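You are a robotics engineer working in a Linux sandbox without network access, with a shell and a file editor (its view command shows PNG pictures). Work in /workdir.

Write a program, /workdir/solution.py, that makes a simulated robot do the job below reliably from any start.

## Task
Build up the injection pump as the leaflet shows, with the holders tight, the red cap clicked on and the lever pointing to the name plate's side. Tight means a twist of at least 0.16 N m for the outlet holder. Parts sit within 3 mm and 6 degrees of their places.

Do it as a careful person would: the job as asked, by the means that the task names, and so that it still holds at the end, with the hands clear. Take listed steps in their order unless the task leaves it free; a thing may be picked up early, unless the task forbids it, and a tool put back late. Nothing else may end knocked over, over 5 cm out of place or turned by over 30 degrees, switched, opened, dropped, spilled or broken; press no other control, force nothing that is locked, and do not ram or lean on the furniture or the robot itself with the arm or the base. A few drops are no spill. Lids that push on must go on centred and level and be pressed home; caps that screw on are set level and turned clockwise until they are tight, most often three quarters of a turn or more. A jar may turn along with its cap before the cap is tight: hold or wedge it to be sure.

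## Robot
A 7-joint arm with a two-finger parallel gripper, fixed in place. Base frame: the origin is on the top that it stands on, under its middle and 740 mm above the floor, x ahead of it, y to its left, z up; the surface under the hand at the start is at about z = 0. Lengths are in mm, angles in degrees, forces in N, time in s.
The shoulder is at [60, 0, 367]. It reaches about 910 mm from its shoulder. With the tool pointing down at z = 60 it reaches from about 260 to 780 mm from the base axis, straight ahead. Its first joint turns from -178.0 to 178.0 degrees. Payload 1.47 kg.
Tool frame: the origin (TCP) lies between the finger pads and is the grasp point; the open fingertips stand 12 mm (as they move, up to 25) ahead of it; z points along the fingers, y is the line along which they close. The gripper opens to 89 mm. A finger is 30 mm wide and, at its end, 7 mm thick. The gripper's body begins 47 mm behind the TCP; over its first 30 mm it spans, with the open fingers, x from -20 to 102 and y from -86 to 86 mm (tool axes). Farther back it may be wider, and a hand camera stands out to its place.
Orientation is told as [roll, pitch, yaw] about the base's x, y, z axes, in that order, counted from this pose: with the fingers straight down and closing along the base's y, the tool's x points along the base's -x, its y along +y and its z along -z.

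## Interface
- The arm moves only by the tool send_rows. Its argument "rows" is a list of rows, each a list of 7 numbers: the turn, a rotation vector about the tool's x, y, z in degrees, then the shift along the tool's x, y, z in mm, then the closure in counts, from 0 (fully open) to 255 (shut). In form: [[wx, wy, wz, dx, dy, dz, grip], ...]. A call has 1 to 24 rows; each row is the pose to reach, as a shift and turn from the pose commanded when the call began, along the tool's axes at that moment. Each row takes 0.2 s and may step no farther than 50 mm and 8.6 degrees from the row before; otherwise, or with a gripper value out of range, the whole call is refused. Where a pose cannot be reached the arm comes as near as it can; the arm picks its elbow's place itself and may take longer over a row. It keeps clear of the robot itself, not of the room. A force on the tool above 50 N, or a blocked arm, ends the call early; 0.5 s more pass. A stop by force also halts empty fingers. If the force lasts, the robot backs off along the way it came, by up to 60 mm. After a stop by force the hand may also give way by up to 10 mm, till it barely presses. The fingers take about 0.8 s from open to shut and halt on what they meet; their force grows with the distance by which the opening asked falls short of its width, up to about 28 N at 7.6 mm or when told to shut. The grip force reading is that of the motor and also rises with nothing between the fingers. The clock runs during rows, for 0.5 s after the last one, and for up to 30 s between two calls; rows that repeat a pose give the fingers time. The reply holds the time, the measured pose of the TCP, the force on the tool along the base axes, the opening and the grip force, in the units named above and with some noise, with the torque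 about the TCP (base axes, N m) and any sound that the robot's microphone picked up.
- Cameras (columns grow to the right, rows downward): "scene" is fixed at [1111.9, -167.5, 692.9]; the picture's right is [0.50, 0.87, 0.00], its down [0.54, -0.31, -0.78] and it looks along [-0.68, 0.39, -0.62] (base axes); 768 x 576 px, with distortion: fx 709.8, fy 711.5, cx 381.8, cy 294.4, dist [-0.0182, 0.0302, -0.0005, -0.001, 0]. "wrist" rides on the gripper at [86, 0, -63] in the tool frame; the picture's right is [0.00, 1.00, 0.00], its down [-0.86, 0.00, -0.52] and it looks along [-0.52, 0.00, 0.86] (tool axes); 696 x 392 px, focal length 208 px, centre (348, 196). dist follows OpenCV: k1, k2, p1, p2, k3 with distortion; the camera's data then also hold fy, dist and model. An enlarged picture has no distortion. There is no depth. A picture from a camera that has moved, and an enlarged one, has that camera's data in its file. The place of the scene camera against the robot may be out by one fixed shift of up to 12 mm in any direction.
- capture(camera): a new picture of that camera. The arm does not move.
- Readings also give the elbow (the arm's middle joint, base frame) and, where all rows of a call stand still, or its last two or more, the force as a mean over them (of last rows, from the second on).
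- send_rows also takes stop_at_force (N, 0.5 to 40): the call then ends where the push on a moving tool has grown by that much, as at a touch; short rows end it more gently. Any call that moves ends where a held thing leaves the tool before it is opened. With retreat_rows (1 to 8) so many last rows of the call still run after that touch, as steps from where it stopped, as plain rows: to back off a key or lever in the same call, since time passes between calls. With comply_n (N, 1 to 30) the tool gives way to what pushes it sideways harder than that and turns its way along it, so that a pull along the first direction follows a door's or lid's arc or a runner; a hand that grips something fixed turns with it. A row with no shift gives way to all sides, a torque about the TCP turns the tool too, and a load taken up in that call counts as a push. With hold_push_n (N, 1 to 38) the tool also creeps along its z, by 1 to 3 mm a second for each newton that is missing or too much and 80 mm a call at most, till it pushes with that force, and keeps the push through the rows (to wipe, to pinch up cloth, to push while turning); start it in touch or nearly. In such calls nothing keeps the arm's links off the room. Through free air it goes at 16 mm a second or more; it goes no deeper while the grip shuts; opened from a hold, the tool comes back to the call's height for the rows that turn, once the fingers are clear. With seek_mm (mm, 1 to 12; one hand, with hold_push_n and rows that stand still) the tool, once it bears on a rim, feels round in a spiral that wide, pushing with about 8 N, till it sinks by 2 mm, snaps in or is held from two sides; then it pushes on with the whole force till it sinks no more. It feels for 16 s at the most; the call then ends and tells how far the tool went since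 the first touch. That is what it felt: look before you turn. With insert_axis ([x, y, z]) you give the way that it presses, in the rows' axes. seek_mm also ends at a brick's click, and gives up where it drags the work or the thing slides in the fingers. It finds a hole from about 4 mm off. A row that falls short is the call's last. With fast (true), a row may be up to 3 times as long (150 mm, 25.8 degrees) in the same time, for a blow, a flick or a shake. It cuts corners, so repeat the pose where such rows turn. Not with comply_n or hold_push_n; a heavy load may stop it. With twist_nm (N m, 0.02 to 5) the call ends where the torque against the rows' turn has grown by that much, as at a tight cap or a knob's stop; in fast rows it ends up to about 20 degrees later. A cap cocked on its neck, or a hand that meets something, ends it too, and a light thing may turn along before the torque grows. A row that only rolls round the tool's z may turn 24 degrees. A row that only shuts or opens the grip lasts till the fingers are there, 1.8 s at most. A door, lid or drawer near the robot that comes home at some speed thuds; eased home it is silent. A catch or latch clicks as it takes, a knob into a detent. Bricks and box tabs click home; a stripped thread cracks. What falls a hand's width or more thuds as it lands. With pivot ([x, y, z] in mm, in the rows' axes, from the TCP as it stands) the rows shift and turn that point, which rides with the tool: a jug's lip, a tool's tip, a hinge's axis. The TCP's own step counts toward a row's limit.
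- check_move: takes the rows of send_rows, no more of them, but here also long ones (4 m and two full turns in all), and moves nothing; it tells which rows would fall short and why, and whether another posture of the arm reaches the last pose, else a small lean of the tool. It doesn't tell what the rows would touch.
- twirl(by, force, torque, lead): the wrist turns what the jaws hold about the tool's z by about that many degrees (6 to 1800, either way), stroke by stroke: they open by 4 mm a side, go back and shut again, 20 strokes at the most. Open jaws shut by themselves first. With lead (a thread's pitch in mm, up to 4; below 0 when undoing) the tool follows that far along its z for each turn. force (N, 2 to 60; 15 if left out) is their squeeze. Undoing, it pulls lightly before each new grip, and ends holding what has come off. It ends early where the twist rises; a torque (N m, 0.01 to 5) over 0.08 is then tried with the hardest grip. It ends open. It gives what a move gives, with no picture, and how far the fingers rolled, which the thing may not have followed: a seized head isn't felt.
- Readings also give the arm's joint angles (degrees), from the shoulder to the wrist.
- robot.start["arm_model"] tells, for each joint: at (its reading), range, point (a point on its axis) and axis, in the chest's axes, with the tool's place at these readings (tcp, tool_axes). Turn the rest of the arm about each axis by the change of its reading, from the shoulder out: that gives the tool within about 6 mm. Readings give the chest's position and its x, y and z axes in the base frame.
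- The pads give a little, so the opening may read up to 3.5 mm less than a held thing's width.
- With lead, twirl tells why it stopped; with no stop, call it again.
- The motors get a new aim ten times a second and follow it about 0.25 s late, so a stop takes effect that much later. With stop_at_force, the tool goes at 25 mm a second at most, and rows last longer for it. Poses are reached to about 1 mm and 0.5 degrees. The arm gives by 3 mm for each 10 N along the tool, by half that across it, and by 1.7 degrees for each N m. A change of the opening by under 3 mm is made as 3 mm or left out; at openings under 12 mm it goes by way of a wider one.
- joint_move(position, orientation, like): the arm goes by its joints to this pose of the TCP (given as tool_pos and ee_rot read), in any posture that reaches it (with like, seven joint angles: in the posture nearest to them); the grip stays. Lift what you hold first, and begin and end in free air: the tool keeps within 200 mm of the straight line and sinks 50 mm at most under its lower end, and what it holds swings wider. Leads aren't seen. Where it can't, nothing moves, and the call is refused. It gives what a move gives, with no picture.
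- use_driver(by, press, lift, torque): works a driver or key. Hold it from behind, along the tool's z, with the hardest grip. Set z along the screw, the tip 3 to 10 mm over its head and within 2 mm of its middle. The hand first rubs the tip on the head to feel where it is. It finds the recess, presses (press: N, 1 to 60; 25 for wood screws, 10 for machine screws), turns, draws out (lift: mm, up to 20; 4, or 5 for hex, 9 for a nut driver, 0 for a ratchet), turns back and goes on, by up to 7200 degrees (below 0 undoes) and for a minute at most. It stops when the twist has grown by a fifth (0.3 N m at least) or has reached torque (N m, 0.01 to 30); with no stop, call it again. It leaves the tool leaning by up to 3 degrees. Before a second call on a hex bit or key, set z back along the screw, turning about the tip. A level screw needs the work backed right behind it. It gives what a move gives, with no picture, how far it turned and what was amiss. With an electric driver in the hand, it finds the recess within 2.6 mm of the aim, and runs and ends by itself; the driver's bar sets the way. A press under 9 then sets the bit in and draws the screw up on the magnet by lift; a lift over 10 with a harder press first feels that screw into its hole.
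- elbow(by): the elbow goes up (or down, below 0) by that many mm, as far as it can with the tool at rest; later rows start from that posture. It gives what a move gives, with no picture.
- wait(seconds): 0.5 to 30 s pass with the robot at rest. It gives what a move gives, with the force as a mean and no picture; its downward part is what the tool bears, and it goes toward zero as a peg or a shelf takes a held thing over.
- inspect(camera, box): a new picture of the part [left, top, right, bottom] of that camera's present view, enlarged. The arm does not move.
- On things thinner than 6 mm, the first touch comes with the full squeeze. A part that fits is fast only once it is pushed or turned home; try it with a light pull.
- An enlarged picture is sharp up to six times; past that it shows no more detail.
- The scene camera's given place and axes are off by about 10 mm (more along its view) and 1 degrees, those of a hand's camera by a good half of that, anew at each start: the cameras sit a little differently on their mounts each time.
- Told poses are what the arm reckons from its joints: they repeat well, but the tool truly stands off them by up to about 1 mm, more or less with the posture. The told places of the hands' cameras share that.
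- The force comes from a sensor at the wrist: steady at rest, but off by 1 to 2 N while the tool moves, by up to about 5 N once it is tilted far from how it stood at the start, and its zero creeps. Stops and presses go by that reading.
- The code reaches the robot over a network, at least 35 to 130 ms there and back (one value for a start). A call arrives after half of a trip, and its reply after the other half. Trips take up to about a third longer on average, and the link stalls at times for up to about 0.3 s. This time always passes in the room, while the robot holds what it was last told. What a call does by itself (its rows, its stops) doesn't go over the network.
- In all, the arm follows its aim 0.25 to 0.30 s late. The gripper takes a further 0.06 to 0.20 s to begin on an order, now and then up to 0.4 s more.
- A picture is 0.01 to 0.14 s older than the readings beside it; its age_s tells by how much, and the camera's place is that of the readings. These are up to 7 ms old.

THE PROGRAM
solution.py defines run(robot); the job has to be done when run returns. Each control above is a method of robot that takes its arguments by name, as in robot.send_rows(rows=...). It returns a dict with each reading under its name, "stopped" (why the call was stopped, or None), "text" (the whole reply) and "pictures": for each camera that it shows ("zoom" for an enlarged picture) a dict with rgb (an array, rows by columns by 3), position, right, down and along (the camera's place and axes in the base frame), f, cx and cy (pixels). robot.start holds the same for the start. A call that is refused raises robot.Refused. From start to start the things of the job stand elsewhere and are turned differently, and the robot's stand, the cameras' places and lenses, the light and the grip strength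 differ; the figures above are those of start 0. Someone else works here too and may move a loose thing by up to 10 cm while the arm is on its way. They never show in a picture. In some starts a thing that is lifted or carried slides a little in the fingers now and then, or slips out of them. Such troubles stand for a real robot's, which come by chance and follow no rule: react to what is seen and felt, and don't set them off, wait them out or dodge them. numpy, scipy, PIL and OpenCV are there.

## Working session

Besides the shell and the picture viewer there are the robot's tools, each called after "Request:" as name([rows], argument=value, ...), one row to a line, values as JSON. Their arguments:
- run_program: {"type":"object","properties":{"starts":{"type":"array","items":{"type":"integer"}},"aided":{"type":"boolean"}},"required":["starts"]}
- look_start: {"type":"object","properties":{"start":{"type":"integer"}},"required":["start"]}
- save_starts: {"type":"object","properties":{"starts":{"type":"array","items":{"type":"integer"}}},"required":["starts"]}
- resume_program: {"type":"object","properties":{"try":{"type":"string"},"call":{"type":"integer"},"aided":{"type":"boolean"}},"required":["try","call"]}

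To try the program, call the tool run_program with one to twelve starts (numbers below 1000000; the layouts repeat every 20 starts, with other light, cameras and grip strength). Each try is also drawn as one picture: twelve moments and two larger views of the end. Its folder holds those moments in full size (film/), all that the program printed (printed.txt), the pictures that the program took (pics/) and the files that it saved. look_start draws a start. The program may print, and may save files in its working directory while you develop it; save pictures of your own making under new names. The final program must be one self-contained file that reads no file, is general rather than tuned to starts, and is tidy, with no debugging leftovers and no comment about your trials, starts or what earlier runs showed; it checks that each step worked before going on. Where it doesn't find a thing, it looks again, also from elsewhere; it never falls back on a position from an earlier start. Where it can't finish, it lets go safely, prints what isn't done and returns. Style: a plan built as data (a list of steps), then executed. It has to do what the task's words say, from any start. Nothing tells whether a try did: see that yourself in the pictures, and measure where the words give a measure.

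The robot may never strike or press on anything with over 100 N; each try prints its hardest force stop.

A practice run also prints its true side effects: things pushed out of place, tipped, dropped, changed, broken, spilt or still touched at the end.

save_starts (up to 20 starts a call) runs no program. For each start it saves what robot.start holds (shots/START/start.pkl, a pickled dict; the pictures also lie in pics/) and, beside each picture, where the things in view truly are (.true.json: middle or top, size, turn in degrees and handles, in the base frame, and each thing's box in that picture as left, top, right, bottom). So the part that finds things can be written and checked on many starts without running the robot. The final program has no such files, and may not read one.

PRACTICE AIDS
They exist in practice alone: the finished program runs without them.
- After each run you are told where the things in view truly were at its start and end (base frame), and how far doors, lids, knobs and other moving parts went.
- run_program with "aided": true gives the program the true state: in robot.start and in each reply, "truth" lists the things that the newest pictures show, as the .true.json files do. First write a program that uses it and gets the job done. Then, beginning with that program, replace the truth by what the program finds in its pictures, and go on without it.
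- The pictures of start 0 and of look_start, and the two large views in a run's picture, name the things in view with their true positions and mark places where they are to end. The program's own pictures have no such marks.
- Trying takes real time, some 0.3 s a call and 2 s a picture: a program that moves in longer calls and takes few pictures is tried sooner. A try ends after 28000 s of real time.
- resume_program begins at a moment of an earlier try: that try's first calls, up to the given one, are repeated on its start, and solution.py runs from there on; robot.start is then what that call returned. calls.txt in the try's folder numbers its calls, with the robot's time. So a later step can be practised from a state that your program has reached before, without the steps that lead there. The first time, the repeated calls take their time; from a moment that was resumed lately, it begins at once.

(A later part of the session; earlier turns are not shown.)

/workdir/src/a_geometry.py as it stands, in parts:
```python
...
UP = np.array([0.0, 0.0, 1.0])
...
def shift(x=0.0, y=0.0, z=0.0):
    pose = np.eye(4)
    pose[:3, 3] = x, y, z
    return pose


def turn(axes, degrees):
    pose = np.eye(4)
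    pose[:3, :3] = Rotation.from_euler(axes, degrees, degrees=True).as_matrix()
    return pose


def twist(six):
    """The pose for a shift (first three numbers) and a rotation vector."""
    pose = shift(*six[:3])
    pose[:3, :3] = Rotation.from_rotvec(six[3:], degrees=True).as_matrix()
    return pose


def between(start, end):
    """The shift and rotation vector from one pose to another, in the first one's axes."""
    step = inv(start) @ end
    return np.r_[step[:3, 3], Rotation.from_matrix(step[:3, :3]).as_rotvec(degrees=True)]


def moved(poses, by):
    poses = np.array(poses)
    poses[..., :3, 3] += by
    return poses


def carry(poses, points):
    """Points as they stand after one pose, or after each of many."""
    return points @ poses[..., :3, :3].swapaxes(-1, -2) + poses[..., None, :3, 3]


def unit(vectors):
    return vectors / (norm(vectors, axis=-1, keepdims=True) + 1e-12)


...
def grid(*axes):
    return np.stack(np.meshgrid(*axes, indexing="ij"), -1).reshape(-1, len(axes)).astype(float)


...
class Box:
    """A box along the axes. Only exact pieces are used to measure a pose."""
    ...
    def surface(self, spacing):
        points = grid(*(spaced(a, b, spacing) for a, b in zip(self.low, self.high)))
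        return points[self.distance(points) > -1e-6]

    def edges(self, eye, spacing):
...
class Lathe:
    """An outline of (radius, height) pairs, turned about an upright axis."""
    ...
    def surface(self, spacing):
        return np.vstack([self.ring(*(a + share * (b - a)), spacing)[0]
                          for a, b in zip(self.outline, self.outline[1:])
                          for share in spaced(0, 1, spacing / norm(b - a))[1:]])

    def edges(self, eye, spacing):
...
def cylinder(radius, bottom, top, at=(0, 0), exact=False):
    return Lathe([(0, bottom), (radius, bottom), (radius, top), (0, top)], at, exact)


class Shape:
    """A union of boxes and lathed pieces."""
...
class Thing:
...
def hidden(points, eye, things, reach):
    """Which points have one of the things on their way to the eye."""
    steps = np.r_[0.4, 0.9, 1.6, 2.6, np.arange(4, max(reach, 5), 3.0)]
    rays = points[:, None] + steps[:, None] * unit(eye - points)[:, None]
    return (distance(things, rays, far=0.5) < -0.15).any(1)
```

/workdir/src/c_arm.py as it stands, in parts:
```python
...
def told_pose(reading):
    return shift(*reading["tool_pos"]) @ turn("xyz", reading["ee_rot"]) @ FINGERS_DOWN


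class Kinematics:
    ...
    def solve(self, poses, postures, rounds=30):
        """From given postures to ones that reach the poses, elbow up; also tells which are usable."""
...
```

```bash
cd /workdir/src && cat > b_vision.py <<'E'
# ----------------------------------------------------------------- vision

class View:
    """A picture and the pose of its camera (x right, y down, z along)."""

    def __init__(self, picture, pose):
        self.pose, self.eye, self.focal = pose, pose[:3, 3], picture["f"]
        self.centre = np.array([picture["cx"], picture["cy"]]) - 0.5
        self.image = cv2.GaussianBlur(picture["rgb"].astype(np.float32), (0, 0), 0.8)
        self.size = np.array(self.image.shape[1::-1])

    def project(self, points):
        local = (points - self.eye) @ self.pose[:3, :3]
        return self.focal * local[..., :2] / np.maximum(local[..., 2:], 1) + self.centre

    def scale(self, point):
        """Pixels to the mm at a point."""
        return self.focal / max((point - self.eye) @ self.pose[:3, 2], 1)

    def shows(self, points, border=3):
        pixels = self.project(points)
        return ((pixels > border) & (pixels < self.size - border)).all(-1)

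    def onto(self, pixels, point, normal=UP):
        """Where the rays of pixels meet a plane."""
        rays = np.insert((pixels - self.centre) / self.focal, 2, 1, -1) @ self.pose[:3, :3].T
        return self.eye + rays * ((point - self.eye) @ normal / (rays @ normal))[..., None]

    def outline(self, shape, pose, spacing, exact):
        """A shape's visible edge points in its own axes, their pixels, and the edges' normals there."""
        points, along = shape.edges(carry(inv(pose), self.eye[None])[0], spacing, exact)
        pixels = self.project(carry(pose, points))
        tangents = unit(self.project(carry(pose, points + 0.05 * along)) - pixels)
        return points, pixels, tangents[:, ::-1] * (1, -1)

    def edges_across(self, pixels, normals, reach):
        """How far along each normal the nearest clear edge lies, and whether there is one."""
        steps = np.arange(-int(reach) - 2, int(reach) + 3)
        profile = 0
        for aside in (-1.5, 0, 1.5):
            at = pixels[:, None] + steps[:, None] * normals[:, None] + aside * (normals[:, None, ::-1] * (1, -1))
            profile = profile + cv2.remap(self.image, at.astype(np.float32), None, cv2.INTER_LINEAR,
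                                          borderMode=cv2.BORDER_REPLICATE) / 3
        slope = norm(profile[:, 2:] - profile[:, :-2], axis=2) / 2
        before, here, after = slope[:, :-2], slope[:, 1:-1], slope[:, 2:]
        peaks = np.where((here >= before) & (here >= after), here * np.exp(-(steps[2:-2] / reach) ** 2), 0)
        best = np.arange(len(pixels)), peaks.argmax(1)
        between_pixels = 0.5 * (before - after) / np.minimum(before - 2 * here + after, -1e-6)
        return steps[2:-2][best[1]] + between_pixels[best], peaks[best] > 1.5


def edge_directions(patch):
    """For each pixel, the doubled angle of the edge there as a vector that grows to 1 with its contrast."""
    dx, dy = (cv2.Sobel(patch, cv2.CV_32F, *order, scale=1 / 8) for order in ((1, 0), (0, 1)))
    xx, yy, xy = (dx * dx).sum(2), (dy * dy).sum(2), (dx * dy).sum(2)
    return np.dstack([xx - yy, 2 * xy]) / (xx + yy + 9)[..., None]


def search(view, shape, poses, reach, cell, paint=None, normal=UP):
    """Slides the shape in each of the poses along a plane; gives the best score and the pose with it.

    The score tells how well the edges agree and, with paint, how much of the shape has that colour.
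    """
    middle = Thing(shape, poses[0]).middle
    zoom = 1 / (cell * view.scale(middle))
    inner, slack = int(1.3 * shape.radius / cell) + 3, int(reach / cell) + 1
    anchor = view.project(middle)
    warp = np.c_[zoom * np.eye(2), inner + slack - zoom * anchor]
    size = (2 * (inner + slack) + 1,) * 2
    patch = cv2.warpAffine(cv2.GaussianBlur(view.image, (0, 0), 0.7 / zoom), warp, size,
                           borderMode=cv2.BORDER_REPLICATE)
    maps = np.dstack([edge_directions(patch), paint(patch) if paint else np.zeros(size)]).astype(np.float32)
    maps *= cv2.warpAffine(np.ones(view.image.shape[:2], np.float32), warp, size)[..., None]
    best = -1, poses[0]
    for pose in poses:
        _, pixels, normals = view.outline(shape, pose, 2 * cell, exact=False)
        body = view.project(carry(pose, shape.surface())) if paint else anchor[None]
        template = np.zeros((2 * inner + 1, 2 * inner + 1, 3), np.float32)
        doubled = np.c_[normals[:, 0] ** 2 - normals[:, 1] ** 2, 2 * normals.prod(1), np.zeros(len(normals))]
        for at, weights in ((pixels, doubled), (body, np.tile([0, 0, 0.5], (len(body), 1)))):
            column, row = np.clip(np.round(zoom * (at - anchor)).astype(int) + inner, 0, 2 * inner).T
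            np.add.at(template, (row, column), weights / len(at))
        _, score, _, place = cv2.minMaxLoc(cv2.matchTemplate(maps, template, cv2.TM_CCORR))
        if score > best[0]:
            spot = Thing(shape, pose).middle
            found = view.onto(view.project(spot) + (np.array(place) - slack) / zoom, spot, normal)
            best = score, moved(pose, found - spot)
    return best


def about_middle(shape, pose, changes, axes=np.eye(4)):
    """The pose after each of the changes, which act along the given axes at the shape's middle."""
    frame = moved(axes, Thing(shape, pose).middle - axes[:3, 3])
    return np.array([frame @ change @ inv(frame) @ pose for change in changes])


def refine(view, shape, pose, leeway, covers=(), axes=np.eye(4), reaches=(1.5, 0.9, 0.5, 0.3)):
    """Fits a pose to the picture's edges; gives the share of the shape's edges that were found, and the pose.

    Leeway tells how far the pose may be off: three shifts and three turns along the given axes.
    """
    scale = view.scale(Thing(shape, pose).middle)
    change, fitted, share = np.zeros(6), pose, 0.0
    for reach in reaches:
        points, pixels, normals = view.outline(shape, fitted, max(1.2, 3 / scale), exact=True)
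        world = carry(fitted, points)
        shown = view.shows(world) & ~hidden(world, view.eye, covers, min(norm(world[0] - view.eye) - 40, 200))
        if shown.sum() < 20:
            return 0.0, pose
        points, pixels, normals = points[shown], pixels[shown], normals[shown]
        offsets, found = view.edges_across(pixels, normals, max(1.5, reach * scale))
        nudged = about_middle(shape, pose, [twist(change + 0.01 * nudge) for nudge in np.eye(6)], axes)
        jacobian = ((view.project(carry(nudged, points)) - pixels) * normals).sum(-1).T / 0.01
        spread, step = max(0.4, reach * scale / 3), np.zeros(6)
        for _ in range(8):
            weights = found / (spread ** 2 + (offsets - jacobian @ step) ** 2) * min(1, 40 / len(points))
            prior = np.diag(np.array(leeway, float) ** -2)
            step = np.linalg.solve(jacobian.T * weights @ jacobian + prior,
                                   jacobian.T * weights @ offsets - prior @ change)
        change = change + step
        fitted = about_middle(shape, pose, [twist(change)], axes)[0]
        share = float(np.mean(found & (abs(offsets - jacobian @ step) < max(0.7, 0.2 * scale))))
    return share, fitted


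E
cat > d_models.py <<'E'
# ---------------------------------------------------------------- the pump
# Pump axes: the origin is on the bench under the middle port, x points to the
# governor's end, and the name plate is on the side of -y.

PORTS = [(-58, 0), (0, 0), (58, 0)]
NECK, SHAFT, DIPSTICK_HOLE = (128, 20), (128, -22), (-112, 0)
PUMP = Shape(
    Box((-130, 154), (-57, 57), (0, 6)), Box((-84, 92), (-35, 35), (6, 55)), Box((-87, 87), (-23, 23), (55, 94)),
    Box((-76, 76), (-28, -23), (60, 88)), Box((92, 150), (-41, 41), (6, 66)), Box((-132, -90), (-24, 24), (6, 66)),
    Box((-146, -132), (-24, 24), (10, 58)),
    *(cylinder(5.5, 6, 11, (x, y)) for x in (-120.5, 143.5) for y in (-47, 47)),
    *(Lathe([(0, 94), (13.5, 94), (13.5, 104.8), (12.3, 106), (9.25, 106), (8.25, 105), (0, 105)], port)
      for port in PORTS),
    Lathe([(0, 66), (14.5, 66), (14.5, 70.6), (10, 70.6), (10, 79.8), (8.8, 81), (6.4, 81), (0, 76)], NECK),
    cylinder(9, 66, 71, SHAFT, exact=True), Box((124, 132), (-26, -18), (71, 85.7), exact=True),
    Lathe([(0, 65), (4.87, 66), (0, 66)], DIPSTICK_HOLE))
E
cd /workdir; cat > dev.py <<'E'
import pickle,time,json,glob,os,sys
for f in sorted(glob.glob('/workdir/src/[a-y]_*.py')): exec(compile(open(f).read(),f,'exec'))
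np.set_printoptions(precision=2,suppress=True,linewidth=190)
def campose(p): T=shift(*p['position']);T[:3,:3]=np.array([p['right'],p['down'],p['along']]).T;return T
def overlay(view,things,exact=False,k=1,im=None):
    im=cv2.resize(view.image[...,::-1].clip(0,255).astype(np.uint8),None,fx=k,fy=k,interpolation=cv2.INTER_CUBIC) if im is None else im
    for t in things:
        _,px,_=view.outline(t.shape,t.pose,max(1.2,4/k/view.scale(t.middle)),exact)
        for u in px:
            if abs(u).max()<5000: cv2.circle(im,tuple(np.round(((u+.5)*k-.5)*16).astype(int).tolist()),10,(0,255,0),-1,cv2.LINE_AA,4)
    return im
def sheet(ims,cols,out='/workdir/my/a.png',k=1):
    h=max(i.shape[0] for i in ims);w=max(i.shape[1] for i in ims)
    ims=[np.pad(i,((0,h-i.shape[0]),(0,w-i.shape[1]),(0,0))) for i in ims]
    while len(ims)%cols: ims.append(0*ims[0])
    cv2.imwrite(out,cv2.resize(np.vstack([np.hstack(ims[i:i+cols]) for i in range(0,len(ims),cols)]),None,fx=k,fy=k,interpolation=cv2.INTER_AREA))
MOUNT0=np.eye(4);MOUNT0[:3,:3]=np.array([[0,1,0],[-.8556,0,-.5176],[-.5176,0,.8556]]).T;MOUNT0[:3,3]=86,0,-63
def oldview(f):
    p=pickle.load(open(f,'rb'));return View(p,told_pose(p)@MOUNT0@twist([3.269,0.784,8.275,-0.181,0.322,0.099]))
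E
ls runs/005_start0 runs/006_start0 | tr '\n' ' '
```

```text
runs/005_start0: calls.txt film film.png pics printed.txt solution.py v0.pkl v0.png v0_a.pkl v0_a.png v0_all.pkl v0_all.png v0_b.pkl v0_b.png v0_c.pkl v0_c.png v1.pkl v1.png v1_a.pkl v1_a.png v1_all.pkl v1_all.png v1_b.pkl v1_b.png v1_c.pkl v1_c.png v2.pkl v2.png v2_a.pkl v2_a.png v2_all.pkl v2_all.png v2_b.pkl v2_b.png v2_c.pkl v2_c.png v3.pkl v3.png v3_a.pkl v3_a.png v3_all.pkl v3_all.png v3_b.pkl v3_b.png v3_c.pkl v3_c.png v4.pkl v4.png v4_a.pkl v4_a.png v4_all.pkl v4_all.png v4_b.pkl v4_b.png v4_c.pkl v4_c.png v5.pkl v5.png v5_a.pkl v5_a.png v5_all.pkl v5_all.png v5_b.pkl v5_b.png v5_c.pkl v5_c.png  runs/006_start0: calls.txt cap0.pkl cap0.png cap1.pkl cap1.png cap2.pkl cap2.png dip1.pkl dip1.png dip2.pkl dip2.png ele0.pkl ele0.png ele1.pkl ele1.png ele2.pkl ele2.png ele3.pkl ele3.png ele4.pkl ele4.png film film.png gov0.pkl gov0.png gov1.pkl gov1.png gov2.pkl gov2.png gov3.pkl gov3.png gov4.pkl gov4.png hol0.pkl hol0.png hol1.pkl hol1.png hol2.pkl hol2.png hol3.pkl hol3.png hol4.pkl hol4.png hole0.pkl hole0.png hole1.pkl hole1.png hole2.pkl hole2.png hole3.pkl hole3.png lev0.pkl lev0.png lev1.pkl lev1.png lev2.pkl lev2.png lev3.pkl lev3.png pics port0.pkl port0.png port1.pkl port1.png port2.pkl port2.png port3.pkl port3.png port4.pkl port4.png printed.txt solution.py spr0.pkl spr0.png spr1.pkl spr1.png spr2.pkl spr2.png spr3.pkl spr3.png val0.pkl val0.png val1.pkl val1.png val2.pkl val2.png val3.pkl val3.png 
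```

```bash
cd /workdir; cat > t12.py <<'E'
from dev import *
ims=[]
for i in range(6):
    v=oldview('runs/005_start0/v%d_all.pkl'%i);t=time.time()
    P0=shift(350,310)
    s,P=search(v,PUMP,about_middle(PUMP,P0,[turn('z',y) for y in range(1,360,5)]),50,3.0);t1=time.time()
    s2,P=search(v,PUMP,about_middle(PUMP,P,[turn('z',y) for y in np.arange(-4,4.1,.5)]),6,.8);t2=time.time()
    sh,P=refine(v,PUMP,P,[5,5,8,1,1,1],reaches=(2,1.5,.9,.5,.3))
    print(s,s2,sh,between(shift(340.4,325),P),t1-t,t2-t1,time.time()-t2,v.scale(P[:3,3]))
    ims.append(overlay(v,[Thing(PUMP,P)],k=1.4))
sheet(ims,2)
E
python3 t12.py
```

```text
0.39948275685310364 0.5062149167060852 0.4932330827067669 [ 0.36 -0.17 -0.03 -0.1  -0.37 -0.14] 1.006394624710083 0.7630529403686523 0.03553628921508789 1.0727867536791507
0.4893258810043335 0.5641871094703674 0.537463976945245 [-0.15 -0.02  0.38  0.15  0.15  0.03] 0.9553227424621582 0.7574315071105957 0.038141489028930664 1.104537287385672
0.5347825288772583 0.5845109224319458 0.5100574712643678 [ 0.53 -0.24  0.47 -0.12 -0.19 -0.15] 0.9731378555297852 0.8051421642303467 0.02685260772705078 1.0870051708248911
0.4166609048843384 0.5273674726486206 0.6043478260869565 [ 0.31  0.74  0.07  0.28 -0.11 -0.19] 1.0075352191925049 0.7846431732177734 0.035607099533081055 1.120537162473588
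0.43745362758636475 0.5647903084754944 0.6476761619190404 [-0.31 -0.57  0.6   0.07  0.17  0.03] 1.003605604171753 0.7267162799835205 0.034474849700927734 1.1454254979864753
0.4133715033531189 0.49887728691101074 0.6419753086419753 [-0.31 -0.23  0.72  0.08 -0.04 -0.05] 0.9788978099822998 0.7787454128265381 0.03860187530517578 1.2592550653612098
```

View /workdir/my/a.png

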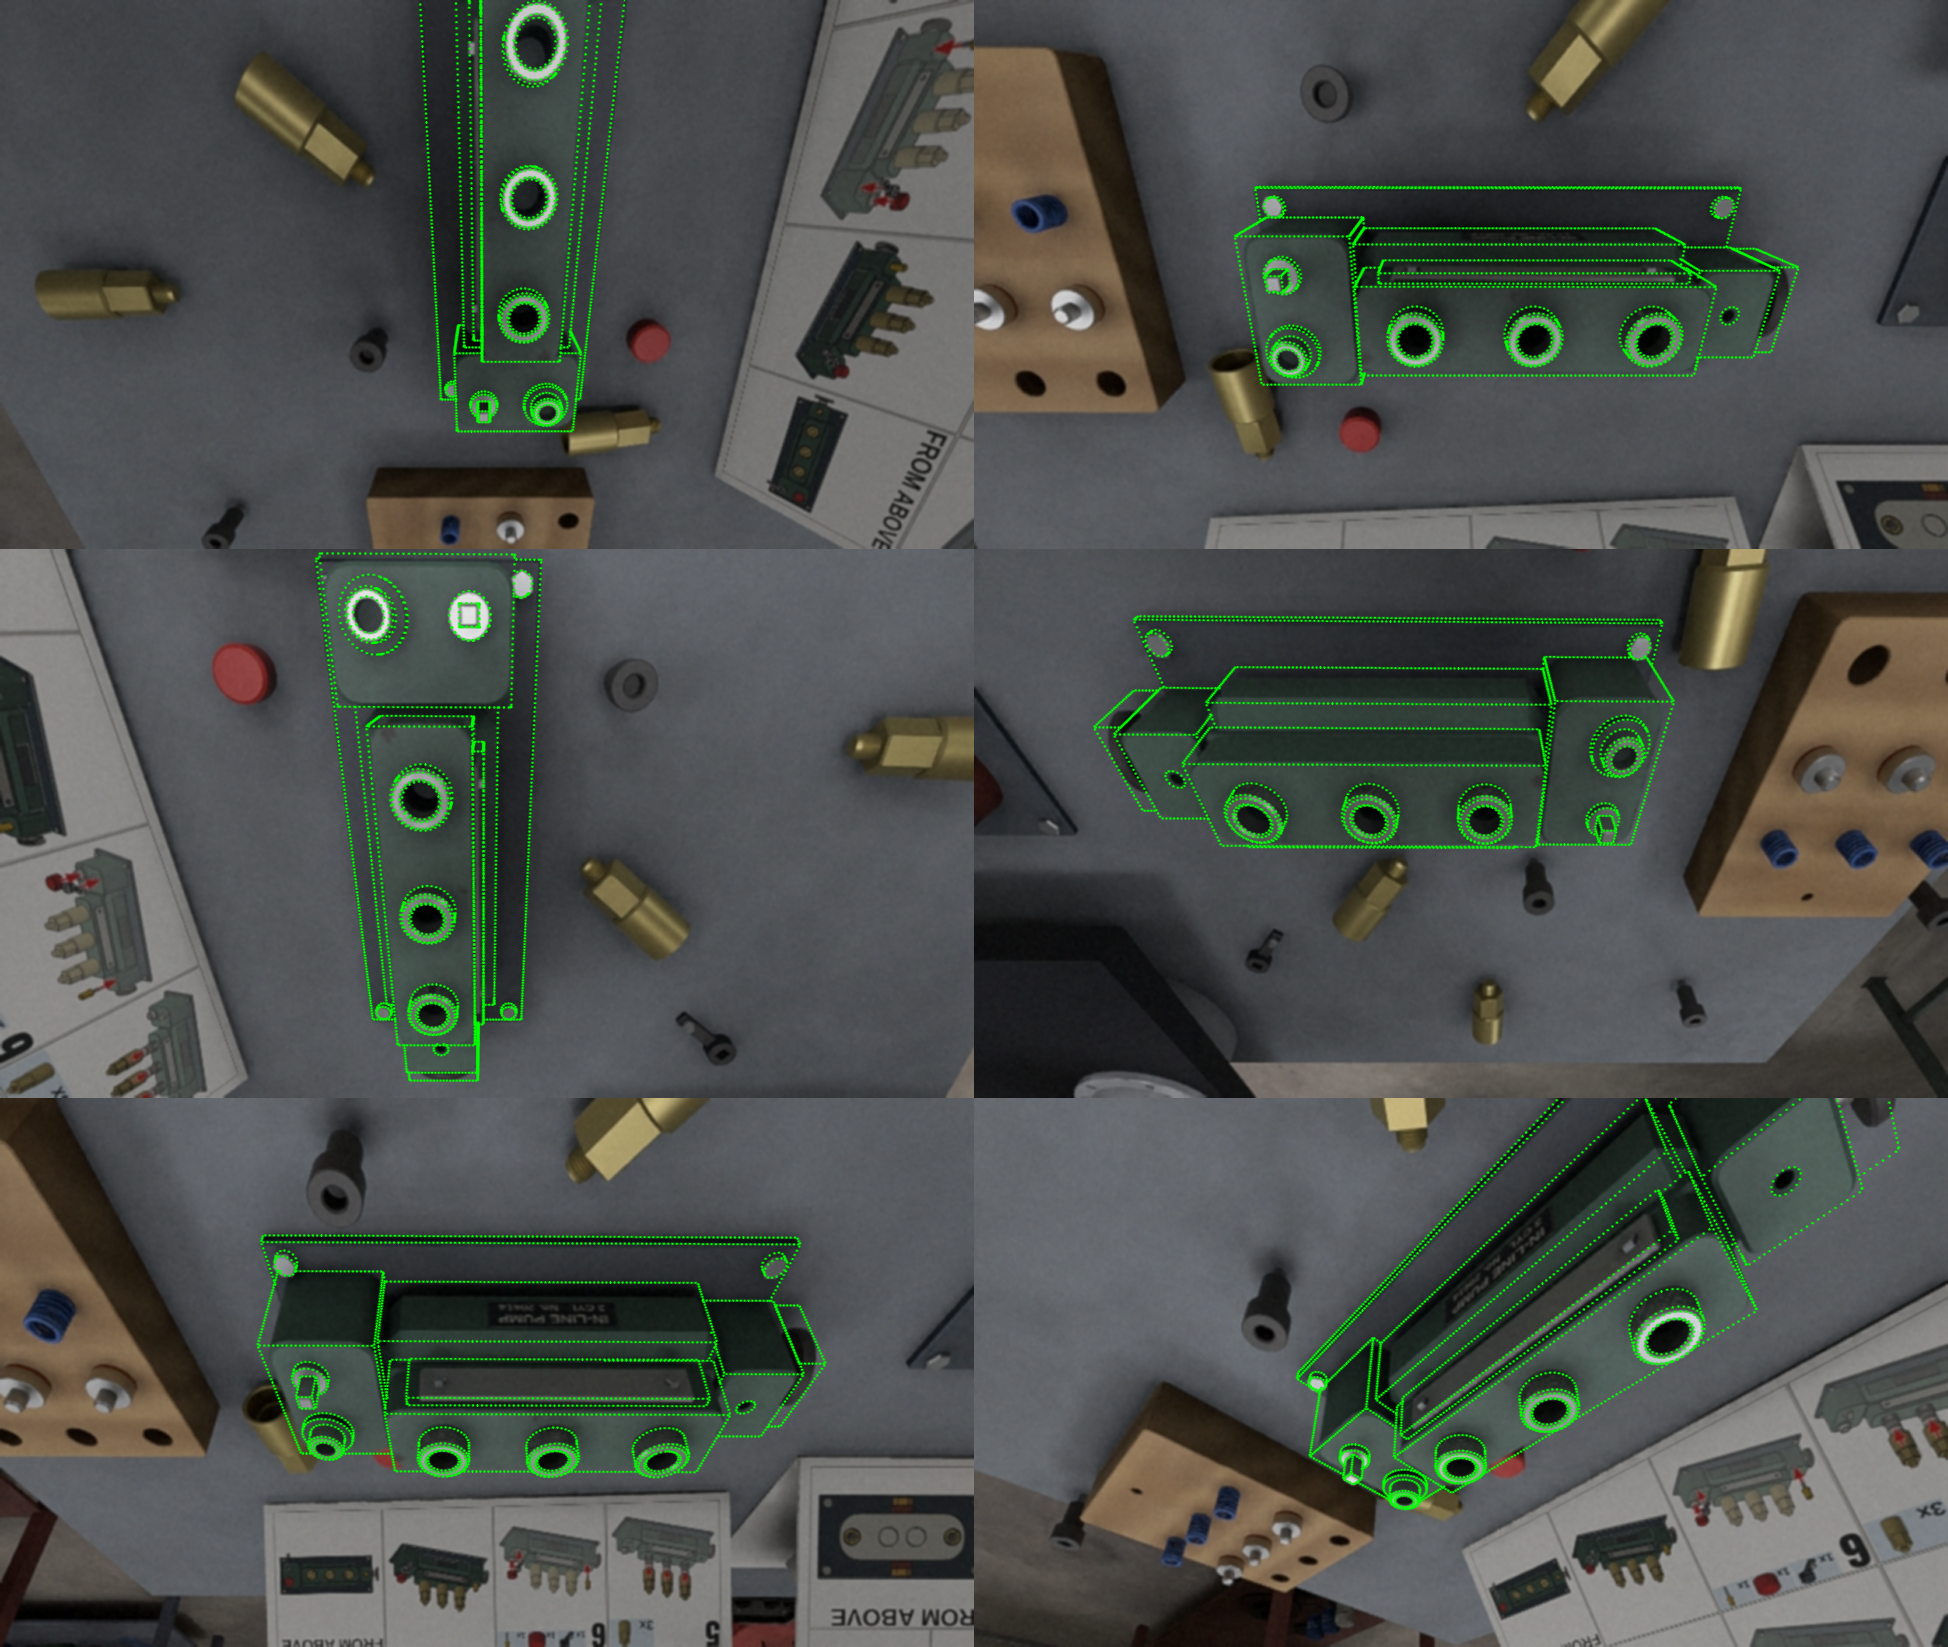

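```bash
cd /workdir; cat > t13.py <<'E'
from dev import *
ims=[]
for i in range(20):
    s=pickle.load(open('shots/%d/start.pkl'%i,'rb'));p=s['pictures']['scene'];v=View(p,campose(p))
    T=[t for t in json.load(open('shots/%d/pics/000_scene.true.json'%i))['things'] if 'block' in t['name']][0]
    B=shift(*T['centre'][:2])@turn('z',T['yaw']);P=B@shift(-300,25)
    ticks=np.arange(-800,801,4.);pts=grid(ticks,ticks,[55]).reshape(len(ticks),-1,3)
    top=cv2.remap(v.image,v.project(pts).astype(np.float32),None,cv2.INTER_LINEAR)
    ok=v.shows(pts)&(norm(pts,axis=-1)<800)&(norm(pts,axis=-1)>200)
    grey=np.median(top[ok],0);r,g,b=np.moveaxis(np.log((top+8)/(grey+8)),-1,0)
    green=np.clip((np.minimum(g-r,g-b+0.05)-0.06)/0.1,0,1)*ok
    sc=cv2.GaussianBlur(green,(0,0),10);out=[]
    for k in range(3):
        j=np.unravel_index(sc.argmax(),sc.shape);out.append((round(float(sc[j]),2),carry(inv(P),pts[j][None])[0][:2].round()));sc[norm(pts-pts[j],axis=-1)<200]=0
    print(i,grey.round(),out)
    ims.append(np.hstack([top[...,::-1],np.dstack([green*255]*3)]).astype(np.uint8))
sheet(ims,4,k=.6)
E
python3 t13.py | sed 's/array//g'
```

```text
0 [93. 92. 86.] [(0.25, ([-912.,  123.])), (0.24, ([144., -25.])), (0.13, ([-56., -25.]))]
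1 [73. 71. 64.] [(0.24, ([-824.,  173.])), (0.17, ([171.,  -2.])), (0.11, ([-29., -12.]))]Traceback (most recent call last):
  File "/workdir/t13.py", line 5, in <module>
    T=[t for t in json.load(open('shots/%d/pics/000_scene.true.json'%i))['things'] if 'block' in t['name']][0]
      ~~~~~~~~~~~~~~~~~~~~~~~~~~~~~~~~~~~~~~~~~~~~~~~~~~~~~~~~~~~~~~~~~~~~~~~~~~~~~~~~~~~~~~~~~~~~~~~~~~~~~^^^
IndexError: list index out of range
```

```bash
cd /workdir; cat >> dev.py <<'E'
def truth(i):
    T=json.load(open('/workdir/shots/%d/pics/000_scene.true.json'%(i%20)))['things']
    for t in json.load(open('/workdir/shots/%d/pics/000_wrist.true.json'%(i%20)))['things']:
        if not any(u['name']==t['name'] and norm(np.subtract(u['centre'],t['centre']))<3 for u in T): T.append(t)
    return T
def trueblock(i):
    T=truth(i);V=[t for t in T if 'valve' in t['name']];c=np.mean([t['centre'] for t in V],0);assert len(V)==3
    return shift(*c[:2])@turn('z',V[0]['yaw'])@shift(0,-25)
E
python3 - <<'E'
s=open('/workdir/t13.py').read()
a=s.index("    T=[t for");b=s.index("    ticks=")
s=s[:a]+"    P=trueblock(i)@shift(-300,25)\n"+s[b:]
s=s.replace("grey=np.median(top[ok],0);r,g,b=np.moveaxis(np.log((top+8)/(grey+8)),-1,0)","grey=cv2.medianBlur(top.astype(np.uint8),75).astype(np.float32);r,g,b=np.moveaxis(np.log((top+8)/(grey+8)),-1,0)").replace("print(i,grey.round(),out)","print(i,out)")
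s=s.replace("np.clip((np.minimum(g-r,g-b+0.05)-0.06)/0.1,0,1)*ok","np.clip((np.minimum(g-r,g-b)-0.04)/0.1,0,1)*ok*(g<0)")
open('/workdir/t13.py','w').write(s)
E
python3 t13.py | sed 's/array//g'
```

```text
0 [(0.21, ([ 64., -13.])), (0.09, ([176., 227.])), (0.08, ([-804., -145.]))]
1 [(0.25, ([118.,   6.])), (0.14, ([-845.,  188.])), (0.1, ([-82.,  -4.]))]
2 [(0.24, ([-33., -25.])), (0.12, ([167., -19.])), (0.05, ([-199.,  387.]))]
3 [(0.29, ([-113.,   -2.])), (0.21, ([87., -6.])), (0.03, ([119., 214.]))]
4 [(0.17, ([-96.,  -1.])), (0.12, ([-356.,  475.])), (0.11, ([-1028.,   -69.]))]
5 [(0.18, ([-54.,  -4.])), (0.08, ([146., -15.])), (0.04, ([-148.,  354.]))]
6 [(0.13, ([ 91., -17.])), (0.09, ([-294.,  386.])), (0.08, ([191., 185.]))]
7 [(0.17, ([-730., -177.])), (0.15, ([-78., -37.])), (0.08, ([122., -37.]))]
8 [(0.21, ([-48., -35.])), (0.09, ([152., -35.])), (0.06, ([-216.,  329.]))]
9 [(0.17, ([-111.,    9.])), (0.16, ([90.,  0.])), (0.07, ([197., 221.]))]
10 [(0.27, ([26.,  5.])), (0.12, ([-174.,   22.])), (0.09, ([213., 242.]))]
11 [(0.26, ([-800.,   91.])), (0.25, ([-38.,  31.])), (0.11, ([160.,   2.]))]
12 [(0.2, ([ 86., -25.])), (0.07, ([-114.,  -21.])), (0.05, ([194., 179.]))]
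13 [(0.26, ([54.,  9.])), (0.13, ([-146.,    5.])), (0.05, ([210., 217.]))]
14 [(0.28, ([-49., -76.])), (0.09, ([152., -71.])), (0.05, ([178., 129.]))]
15 [(0.15, ([ 68., -13.])), (0.08, ([-132.,  -17.])), (0.04, ([-156.,  319.]))]
16 [(0.24, ([-98., -37.])), (0.14, ([102., -37.])), (0.08, ([202., 199.]))]
17 [(0.15, ([56., -1.])), (0.08, ([-728., -137.])), (0.08, ([148., 199.]))]
18 [(0.27, ([ 56., -36.])), (0.17, ([-741., -106.])), (0.09, ([-325.,  355.]))]
19 [(0.18, ([-62., -69.])), (0.1, ([138., -52.])), (0.05, ([-196.,  313.]))]
```

View /workdir/my/a.png

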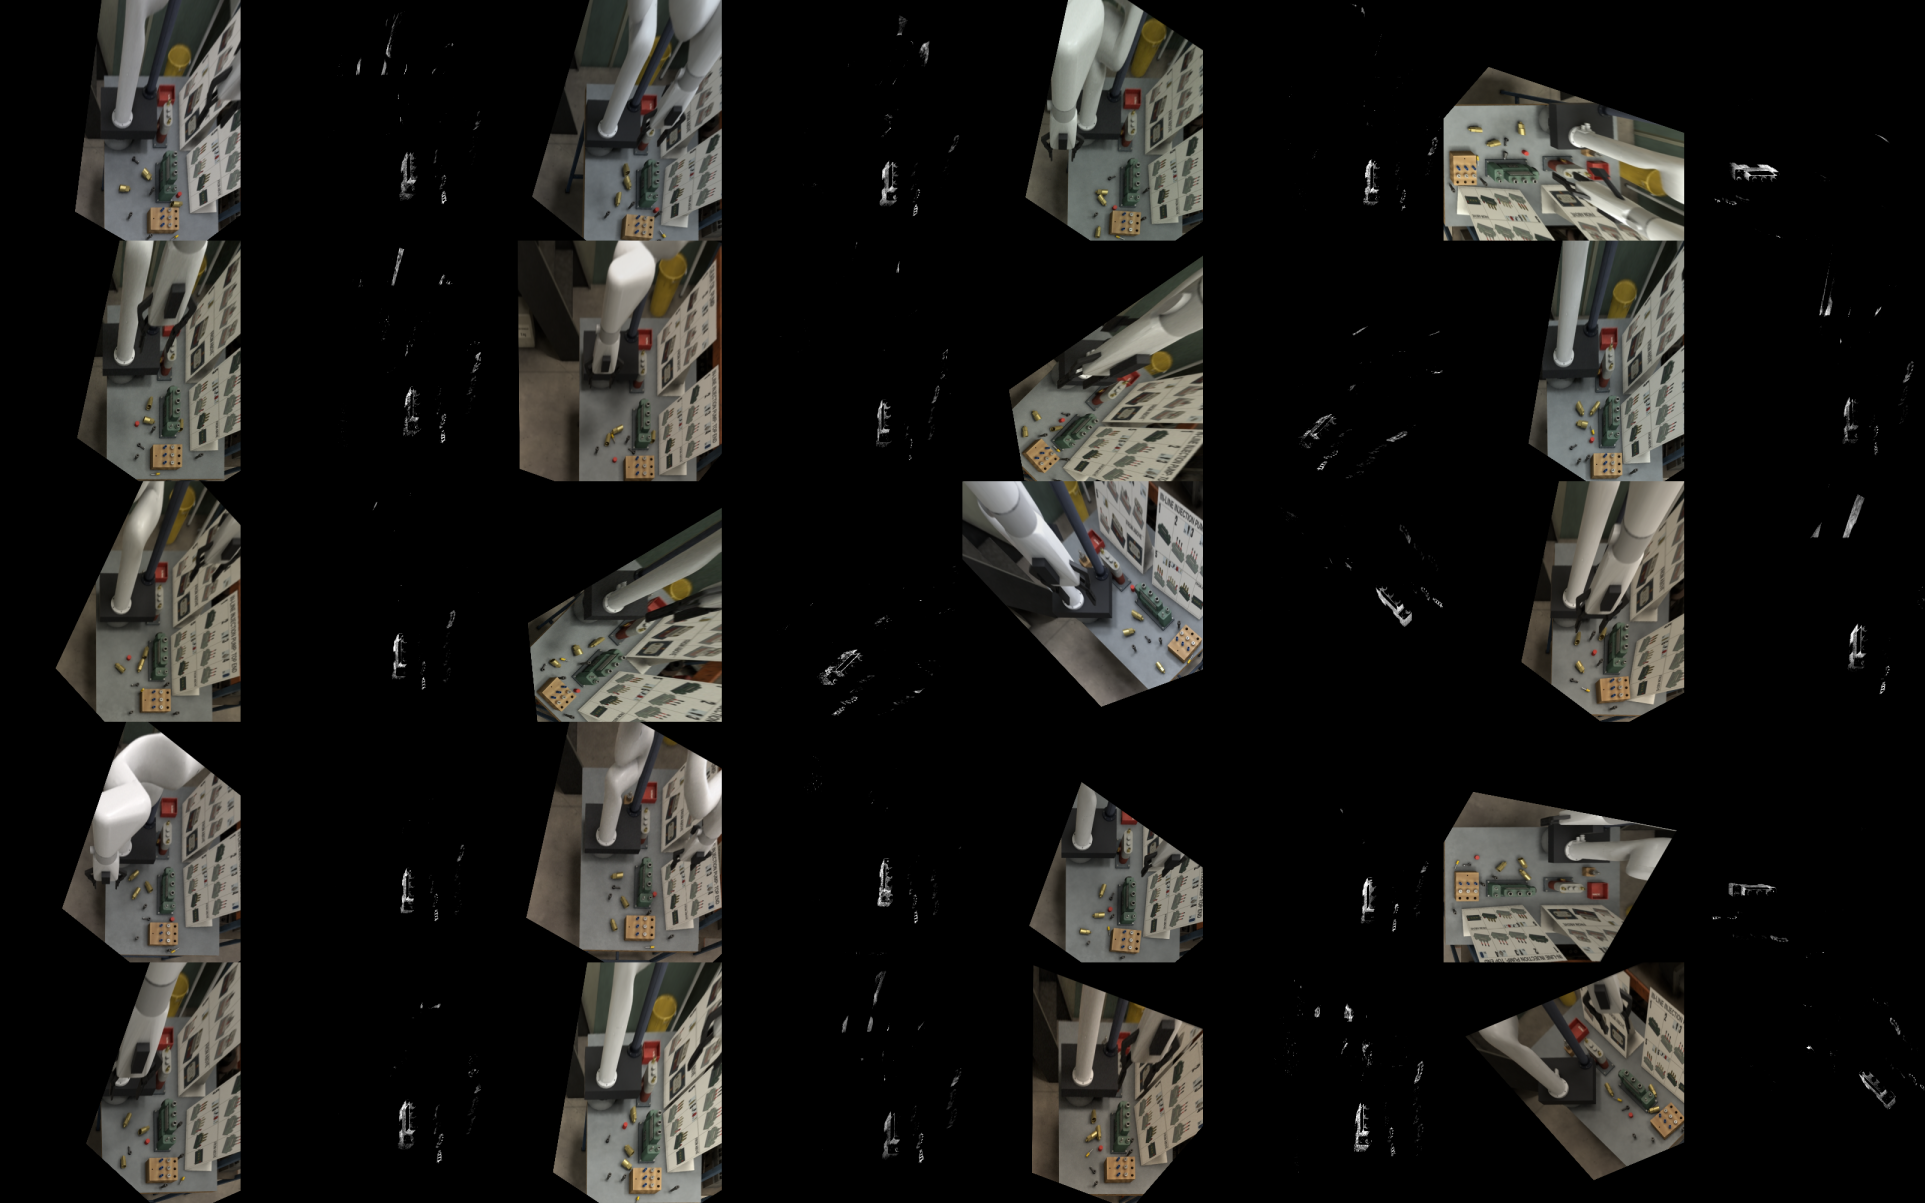

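```bash
cd /workdir; cat > t13.py <<'E'
from dev import *
for i in range(20):
    s=pickle.load(open('shots/%d/start.pkl'%i,'rb'));p=s['pictures']['scene'];v=View(p,campose(p))
    P=trueblock(i)@shift(-300,25);t=time.time()
    ticks=np.arange(-800,801,4.);pts=grid(ticks,ticks,[55]).reshape(len(ticks),-1,3)
    top=cv2.remap(v.image,v.project(pts).astype(np.float32),None,cv2.INTER_LINEAR)
    ok=v.shows(pts)&(norm(pts,axis=-1)<800)&(norm(pts,axis=-1)>200)
    grey=cv2.medianBlur(top.astype(np.uint8),75).astype(np.float32);r,g,b=np.moveaxis(np.log((top+8)/(grey+8)),-1,0)
    green=np.clip((np.minimum(g-r,g-b)-0.04)/0.1,0,1)*ok*(g<0)
    sc=cv2.GaussianBlur(green,(0,0),15);out=[]
    for k in range(3):
        j=np.unravel_index(sc.argmax(),sc.shape);sc[norm(pts-pts[j],axis=-1)<250]=0
        P0=shift(*pts[j][:2])
        s1,Q=search(v,PUMP,about_middle(PUMP,P0,[turn('z',y) for y in range(0,360,5)]),130,4.0)
        out.append((round(s1,2),between(P,Q)[[0,1,5]].round()))
    print(i,out,round(time.time()-t,1))
E
python3 t13.py | sed 's/array//g'
```

```text
0 [(0.35, ([13.,  2.,  0.])), (0.34, ([-822., -107.,  165.])), (0.22, ([ 77., 227.,   5.]))] 2.7
1 [(0.27, ([33., 26., -1.])), (0.28, ([-1231.,   260.,    14.])), (0.23, ([211., 438., -56.]))] 2.7
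2 [(0.37, ([32.,  2.,  3.])), (0.22, ([-374.,  428.,  128.])), (0.21, ([161., 218.,   8.]))] 2.8
3 [(0.4, ([-30.,  17.,  -0.])), (0.27, ([-73.,  26.,  -0.])), (0.23, ([167., 220.,  -5.]))] 2.8
4 [(0.4, ([-2., 14.,  0.])), (0.24, ([-284.,  268.,  130.])), (0.31, ([-1041.,   -61.,   170.]))] 3.0
5 [(0.45, ([10., 10., -1.])), (0.2, ([-277.,  294.,  -51.])), (0.21, ([-771.,   55.,  -16.]))] 3.1
6 [(0.3, ([32.,  3.,  2.])), (0.24, ([-188.,  187.,  -43.])), (0.21, ([170., 202.,  -3.]))] 3.2
7 [(0.38, ([-957., -114.,  170.])), (0.39, ([  7., -18.,   0.])), (0.26, ([-235.,  187.,  -45.]))] 3.2
8 [(0.4, ([15., -6.,  0.])), (0.22, ([-364.,  323.,  115.])), (0.24, ([177., 160.,   0.]))] 3.0
9 [(0.28, ([-47.,  34.,  -5.])), (0.24, ([149., 223.,  -0.])), (0.39, ([-8., 15.,  5.]))] 3.1
10 [(0.3, ([-59.,  28.,  -4.])), (0.24, ([ 84., 224.,   1.])), (0.38, ([-21.,  18.,  -4.]))] 3.0
11 [(0.3, ([-603.,    1.,  154.])), (0.38, ([35., 46., -6.])), (0.28, ([-998.,  -74.,  159.]))] 2.9
12 [(0.35, ([18., -3.,  0.])), (0.26, ([100., 182.,   5.])), (0.21, ([-358.,  325.,  115.]))] 2.7
13 [(0.4, ([-41.,  23.,   0.])), (0.34, ([-17.,  11.,   0.])), (0.23, ([  66.,  239., -175.]))] 2.7
14 [(0.39, ([ 21., -52.,   5.])), (0.24, ([ 47., 151.,  -5.])), (0.19, ([-124.,  179.,  -40.]))] 3.0
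15 [(0.43, ([-9.,  1., -0.])), (0.21, ([-260.,  230.,  -50.])), (0.35, ([ 4.,  7., -0.]))] 3.1
16 [(0.39, ([-11., -21.,   0.])), (0.22, ([124., 233., -15.])), (0.2, ([-542.,  600.,    0.]))] 3.2
17 [(0.35, ([ 0., 13.,  0.])), (0.34, ([-1080.,  -175.,   170.])), (0.24, ([-468.,  451.,  -40.]))] 3.2
18 [(0.38, ([ -3., -18.,  -1.])), (0.31, ([-506., -271.,  164.])), (0.26, ([-404.,  261.,  139.]))] 3.0
19 [(0.36, ([  8., -49.,   4.])), (0.16, ([-174.,  279.,  -26.])), (0.27, ([ 36., -48.,   4.]))] 3.0
```

```bash
cd /workdir; df -h /workdir | tail -1; cat > t14.py <<'E'
from dev import *
A=[]
for i in range(20):
    P=trueblock(i)@shift(-300,25);T=[t for t in truth(i) if t['name'] in('pumping element','outlet holder','dipstick','speed lever','breather cap')]
    Q=carry(inv(P),np.array([t['centre'] for t in T]));A.append(Q)
    print(i,len(T),carry(inv(P),np.zeros((1,3)))[0][:2].round(),' '.join('%s(%d,%d)r%d'%(t['name'].split()[-1][:3],q[0],q[1],norm(t['centre'][:2])) for t,q in zip(T,Q)),[ (t['name'],carry(inv(P),np.array([t['centre']]))[0].round().tolist()) for t in truth(i) if 'leaf' in t['name']])
A=np.vstack(A);print(A.min(0),A.max(0))
E
python3 t14.py
```

```text
/dev/vda        252G  1.7G   80G   3% /
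0 9 [-340. -325.] ele(270,-254)r614 ele(414,-119)r781 ele(101,-102)r494 dip(411,68)r847 lev(-146,-202)r229 hol(67,-281)r409 hol(-29,-124)r370 hol(178,83)r659 cap(103,102)r615 []
1 9 [-332. -330.] ele(230,-244)r568 ele(146,-80)r539 ele(193,105)r682 dip(310,167)r811 lev(368,166)r858 hol(-127,-131)r285 hol(-19,-108)r382 hol(102,-168)r463 cap(144,110)r648 []
2 9 [-353. -350.] ele(263,95)r760 ele(257,-229)r622 ele(66,105)r618 dip(395,-39)r809 lev(-26,-123)r396 hol(88,-195)r467 hol(147,-183)r526 hol(365,-198)r733 cap(186,-92)r597 []
3 9 [-365. -330.] ele(-2,-91)r434 ele(380,102)r861 ele(168,63)r662 dip(187,-57)r615 lev(-14,-181)r381 hol(87,-177)r477 hol(-112,-281)r257 hol(208,-273)r576 cap(-142,-109)r313 []
4 9 [-340. -325.] ele(117,-114)r503 ele(297,192)r820 ele(299,-224)r646 dip(407,-88)r783 lev(213,-186)r570 hol(44,-134)r428 hol(-81,-129)r324 hol(72,79)r577 cap(59,-216)r413 []
5 9 [-395. -266.] ele(416,8)r856 ele(172,-307)r568 ele(103,-99)r525 dip(77,-188)r478 lev(161,-61)r592 hol(26,-168)r431 hol(83,-228)r480 hol(69,80)r578 cap(225,-181)r626 []
6 9 [-286. -322.] ele(188,113)r644 ele(185,-117)r514 ele(336,186)r803 dip(164,28)r570 lev(-70,-106)r305 hol(111,-253)r403 hol(253,-224)r548 hol(61,-78)r424 cap(-11,-93)r356 []
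7 9 [-390. -325.] ele(268,-214)r667 ele(247,-154)r659 ele(346,158)r880 dip(30,-107)r473 lev(145,-240)r541 hol(-105,-95)r366 hol(-108,-190)r312 hol(-6,-183)r409 cap(103,-111)r537 []
8 9 [-340. -275.] ele(191,52)r623 ele(387,115)r825 ele(379,-190)r724 dip(236,-124)r595 lev(181,-154)r534 hol(56,-119)r425 hol(-42,-82)r355 hol(63,-263)r403 cap(-8,-197)r341 []
9 9 [-329. -283.] ele(7,-37)r416 ele(349,149)r804 ele(199,-83)r564 dip(68,-139)r422 lev(215,-210)r549 hol(-35,-134)r328 hol(-164,-74)r265 hol(142,-171)r484 cap(165,80)r613 []
10 9 [-399. -274.] ele(164,-120)r584 ele(62,-277)r461 ele(184,46)r665 dip(391,-66)r816 lev(71,-157)r484 hol(-75,-88)r373 hol(-51,-208)r353 hol(281,-254)r680 cap(-235,35)r349 []
11 9 [-300. -279.] ele(-79,-136)r263 ele(106,-99)r444 ele(424,-33)r765 dip(268,-198)r574 lev(199,-270)r499 hol(117,-224)r421 hol(-92,-224)r214 hol(-107,-47)r300 cap(16,-116)r356 []
12 9 [-290. -325.] ele(411,19)r780 ele(113,-153)r438 ele(332,-206)r633 dip(406,73)r801 lev(185,-132)r512 hol(-110,-233)r202 hol(16,-213)r325 hol(-40,-124)r320 cap(188,47)r605 []
13 9 [-290. -275.] ele(98,-229)r390 ele(198,35)r578 ele(356,185)r793 dip(419,54)r781 lev(19,-181)r322 hol(118,-127)r434 hol(-51,-184)r255 hol(272,-197)r567 cap(63,76)r497 [('leaflet', [83.0, 239.0, 133.0])]
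14 9 [-334. -394.] ele(142,-132)r544 ele(415,-34)r831 ele(336,-279)r680 dip(233,-137)r623 lev(-12,-138)r411 hol(133,-224)r497 hol(-31,-213)r352 hol(256,-303)r597 cap(82,-144)r485 [('leaflet', [39.0, 202.0, 133.0])]
15 9 [-340. -325.] ele(111,-83)r511 ele(191,-37)r604 ele(382,145)r862 dip(360,-164)r719 lev(288,-163)r649 hol(-99,-100)r329 hol(-91,-172)r291 hol(53,-155)r427 cap(221,-215)r572 []
16 9 [-290. -325.] ele(408,-12)r764 ele(212,100)r657 ele(5,90)r509 dip(366,130)r798 lev(144,-233)r443 hol(-48,-253)r252 hol(13,-131)r359 hol(226,-280)r517 cap(88,-110)r434 []
17 9 [-340. -325.] ele(282,-175)r639 ele(360,173)r859 ele(271,-278)r612 dip(429,-66)r811 lev(-19,-273)r325 hol(75,-133)r457 hol(180,-142)r551 hol(-163,-101)r285 cap(-105,-157)r288 [('leaflet', [9.0, 227.0, 133.0])]
18 9 [-280. -282.] ele(187,44)r570 ele(114,52)r517 ele(395,-192)r681 dip(166,-225)r449 lev(284,-202)r569 hol(-86,-191)r213 hol(40,-159)r342 hol(63,-215)r349 cap(135,-146)r437 []
19 9 [-326. -391.] ele(226,-264)r566 ele(330,-185)r687 ele(414,14)r843 dip(-62,-180)r336 lev(24,-179)r408 hol(170,-40)r607 hol(-137,-180)r282 hol(72,40)r587 cap(86,-183)r461 [('leaflet', [67.0, 226.0, 133.0])]
[-235.97 -307.82    8.  ] [429. 192.  40.]
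```

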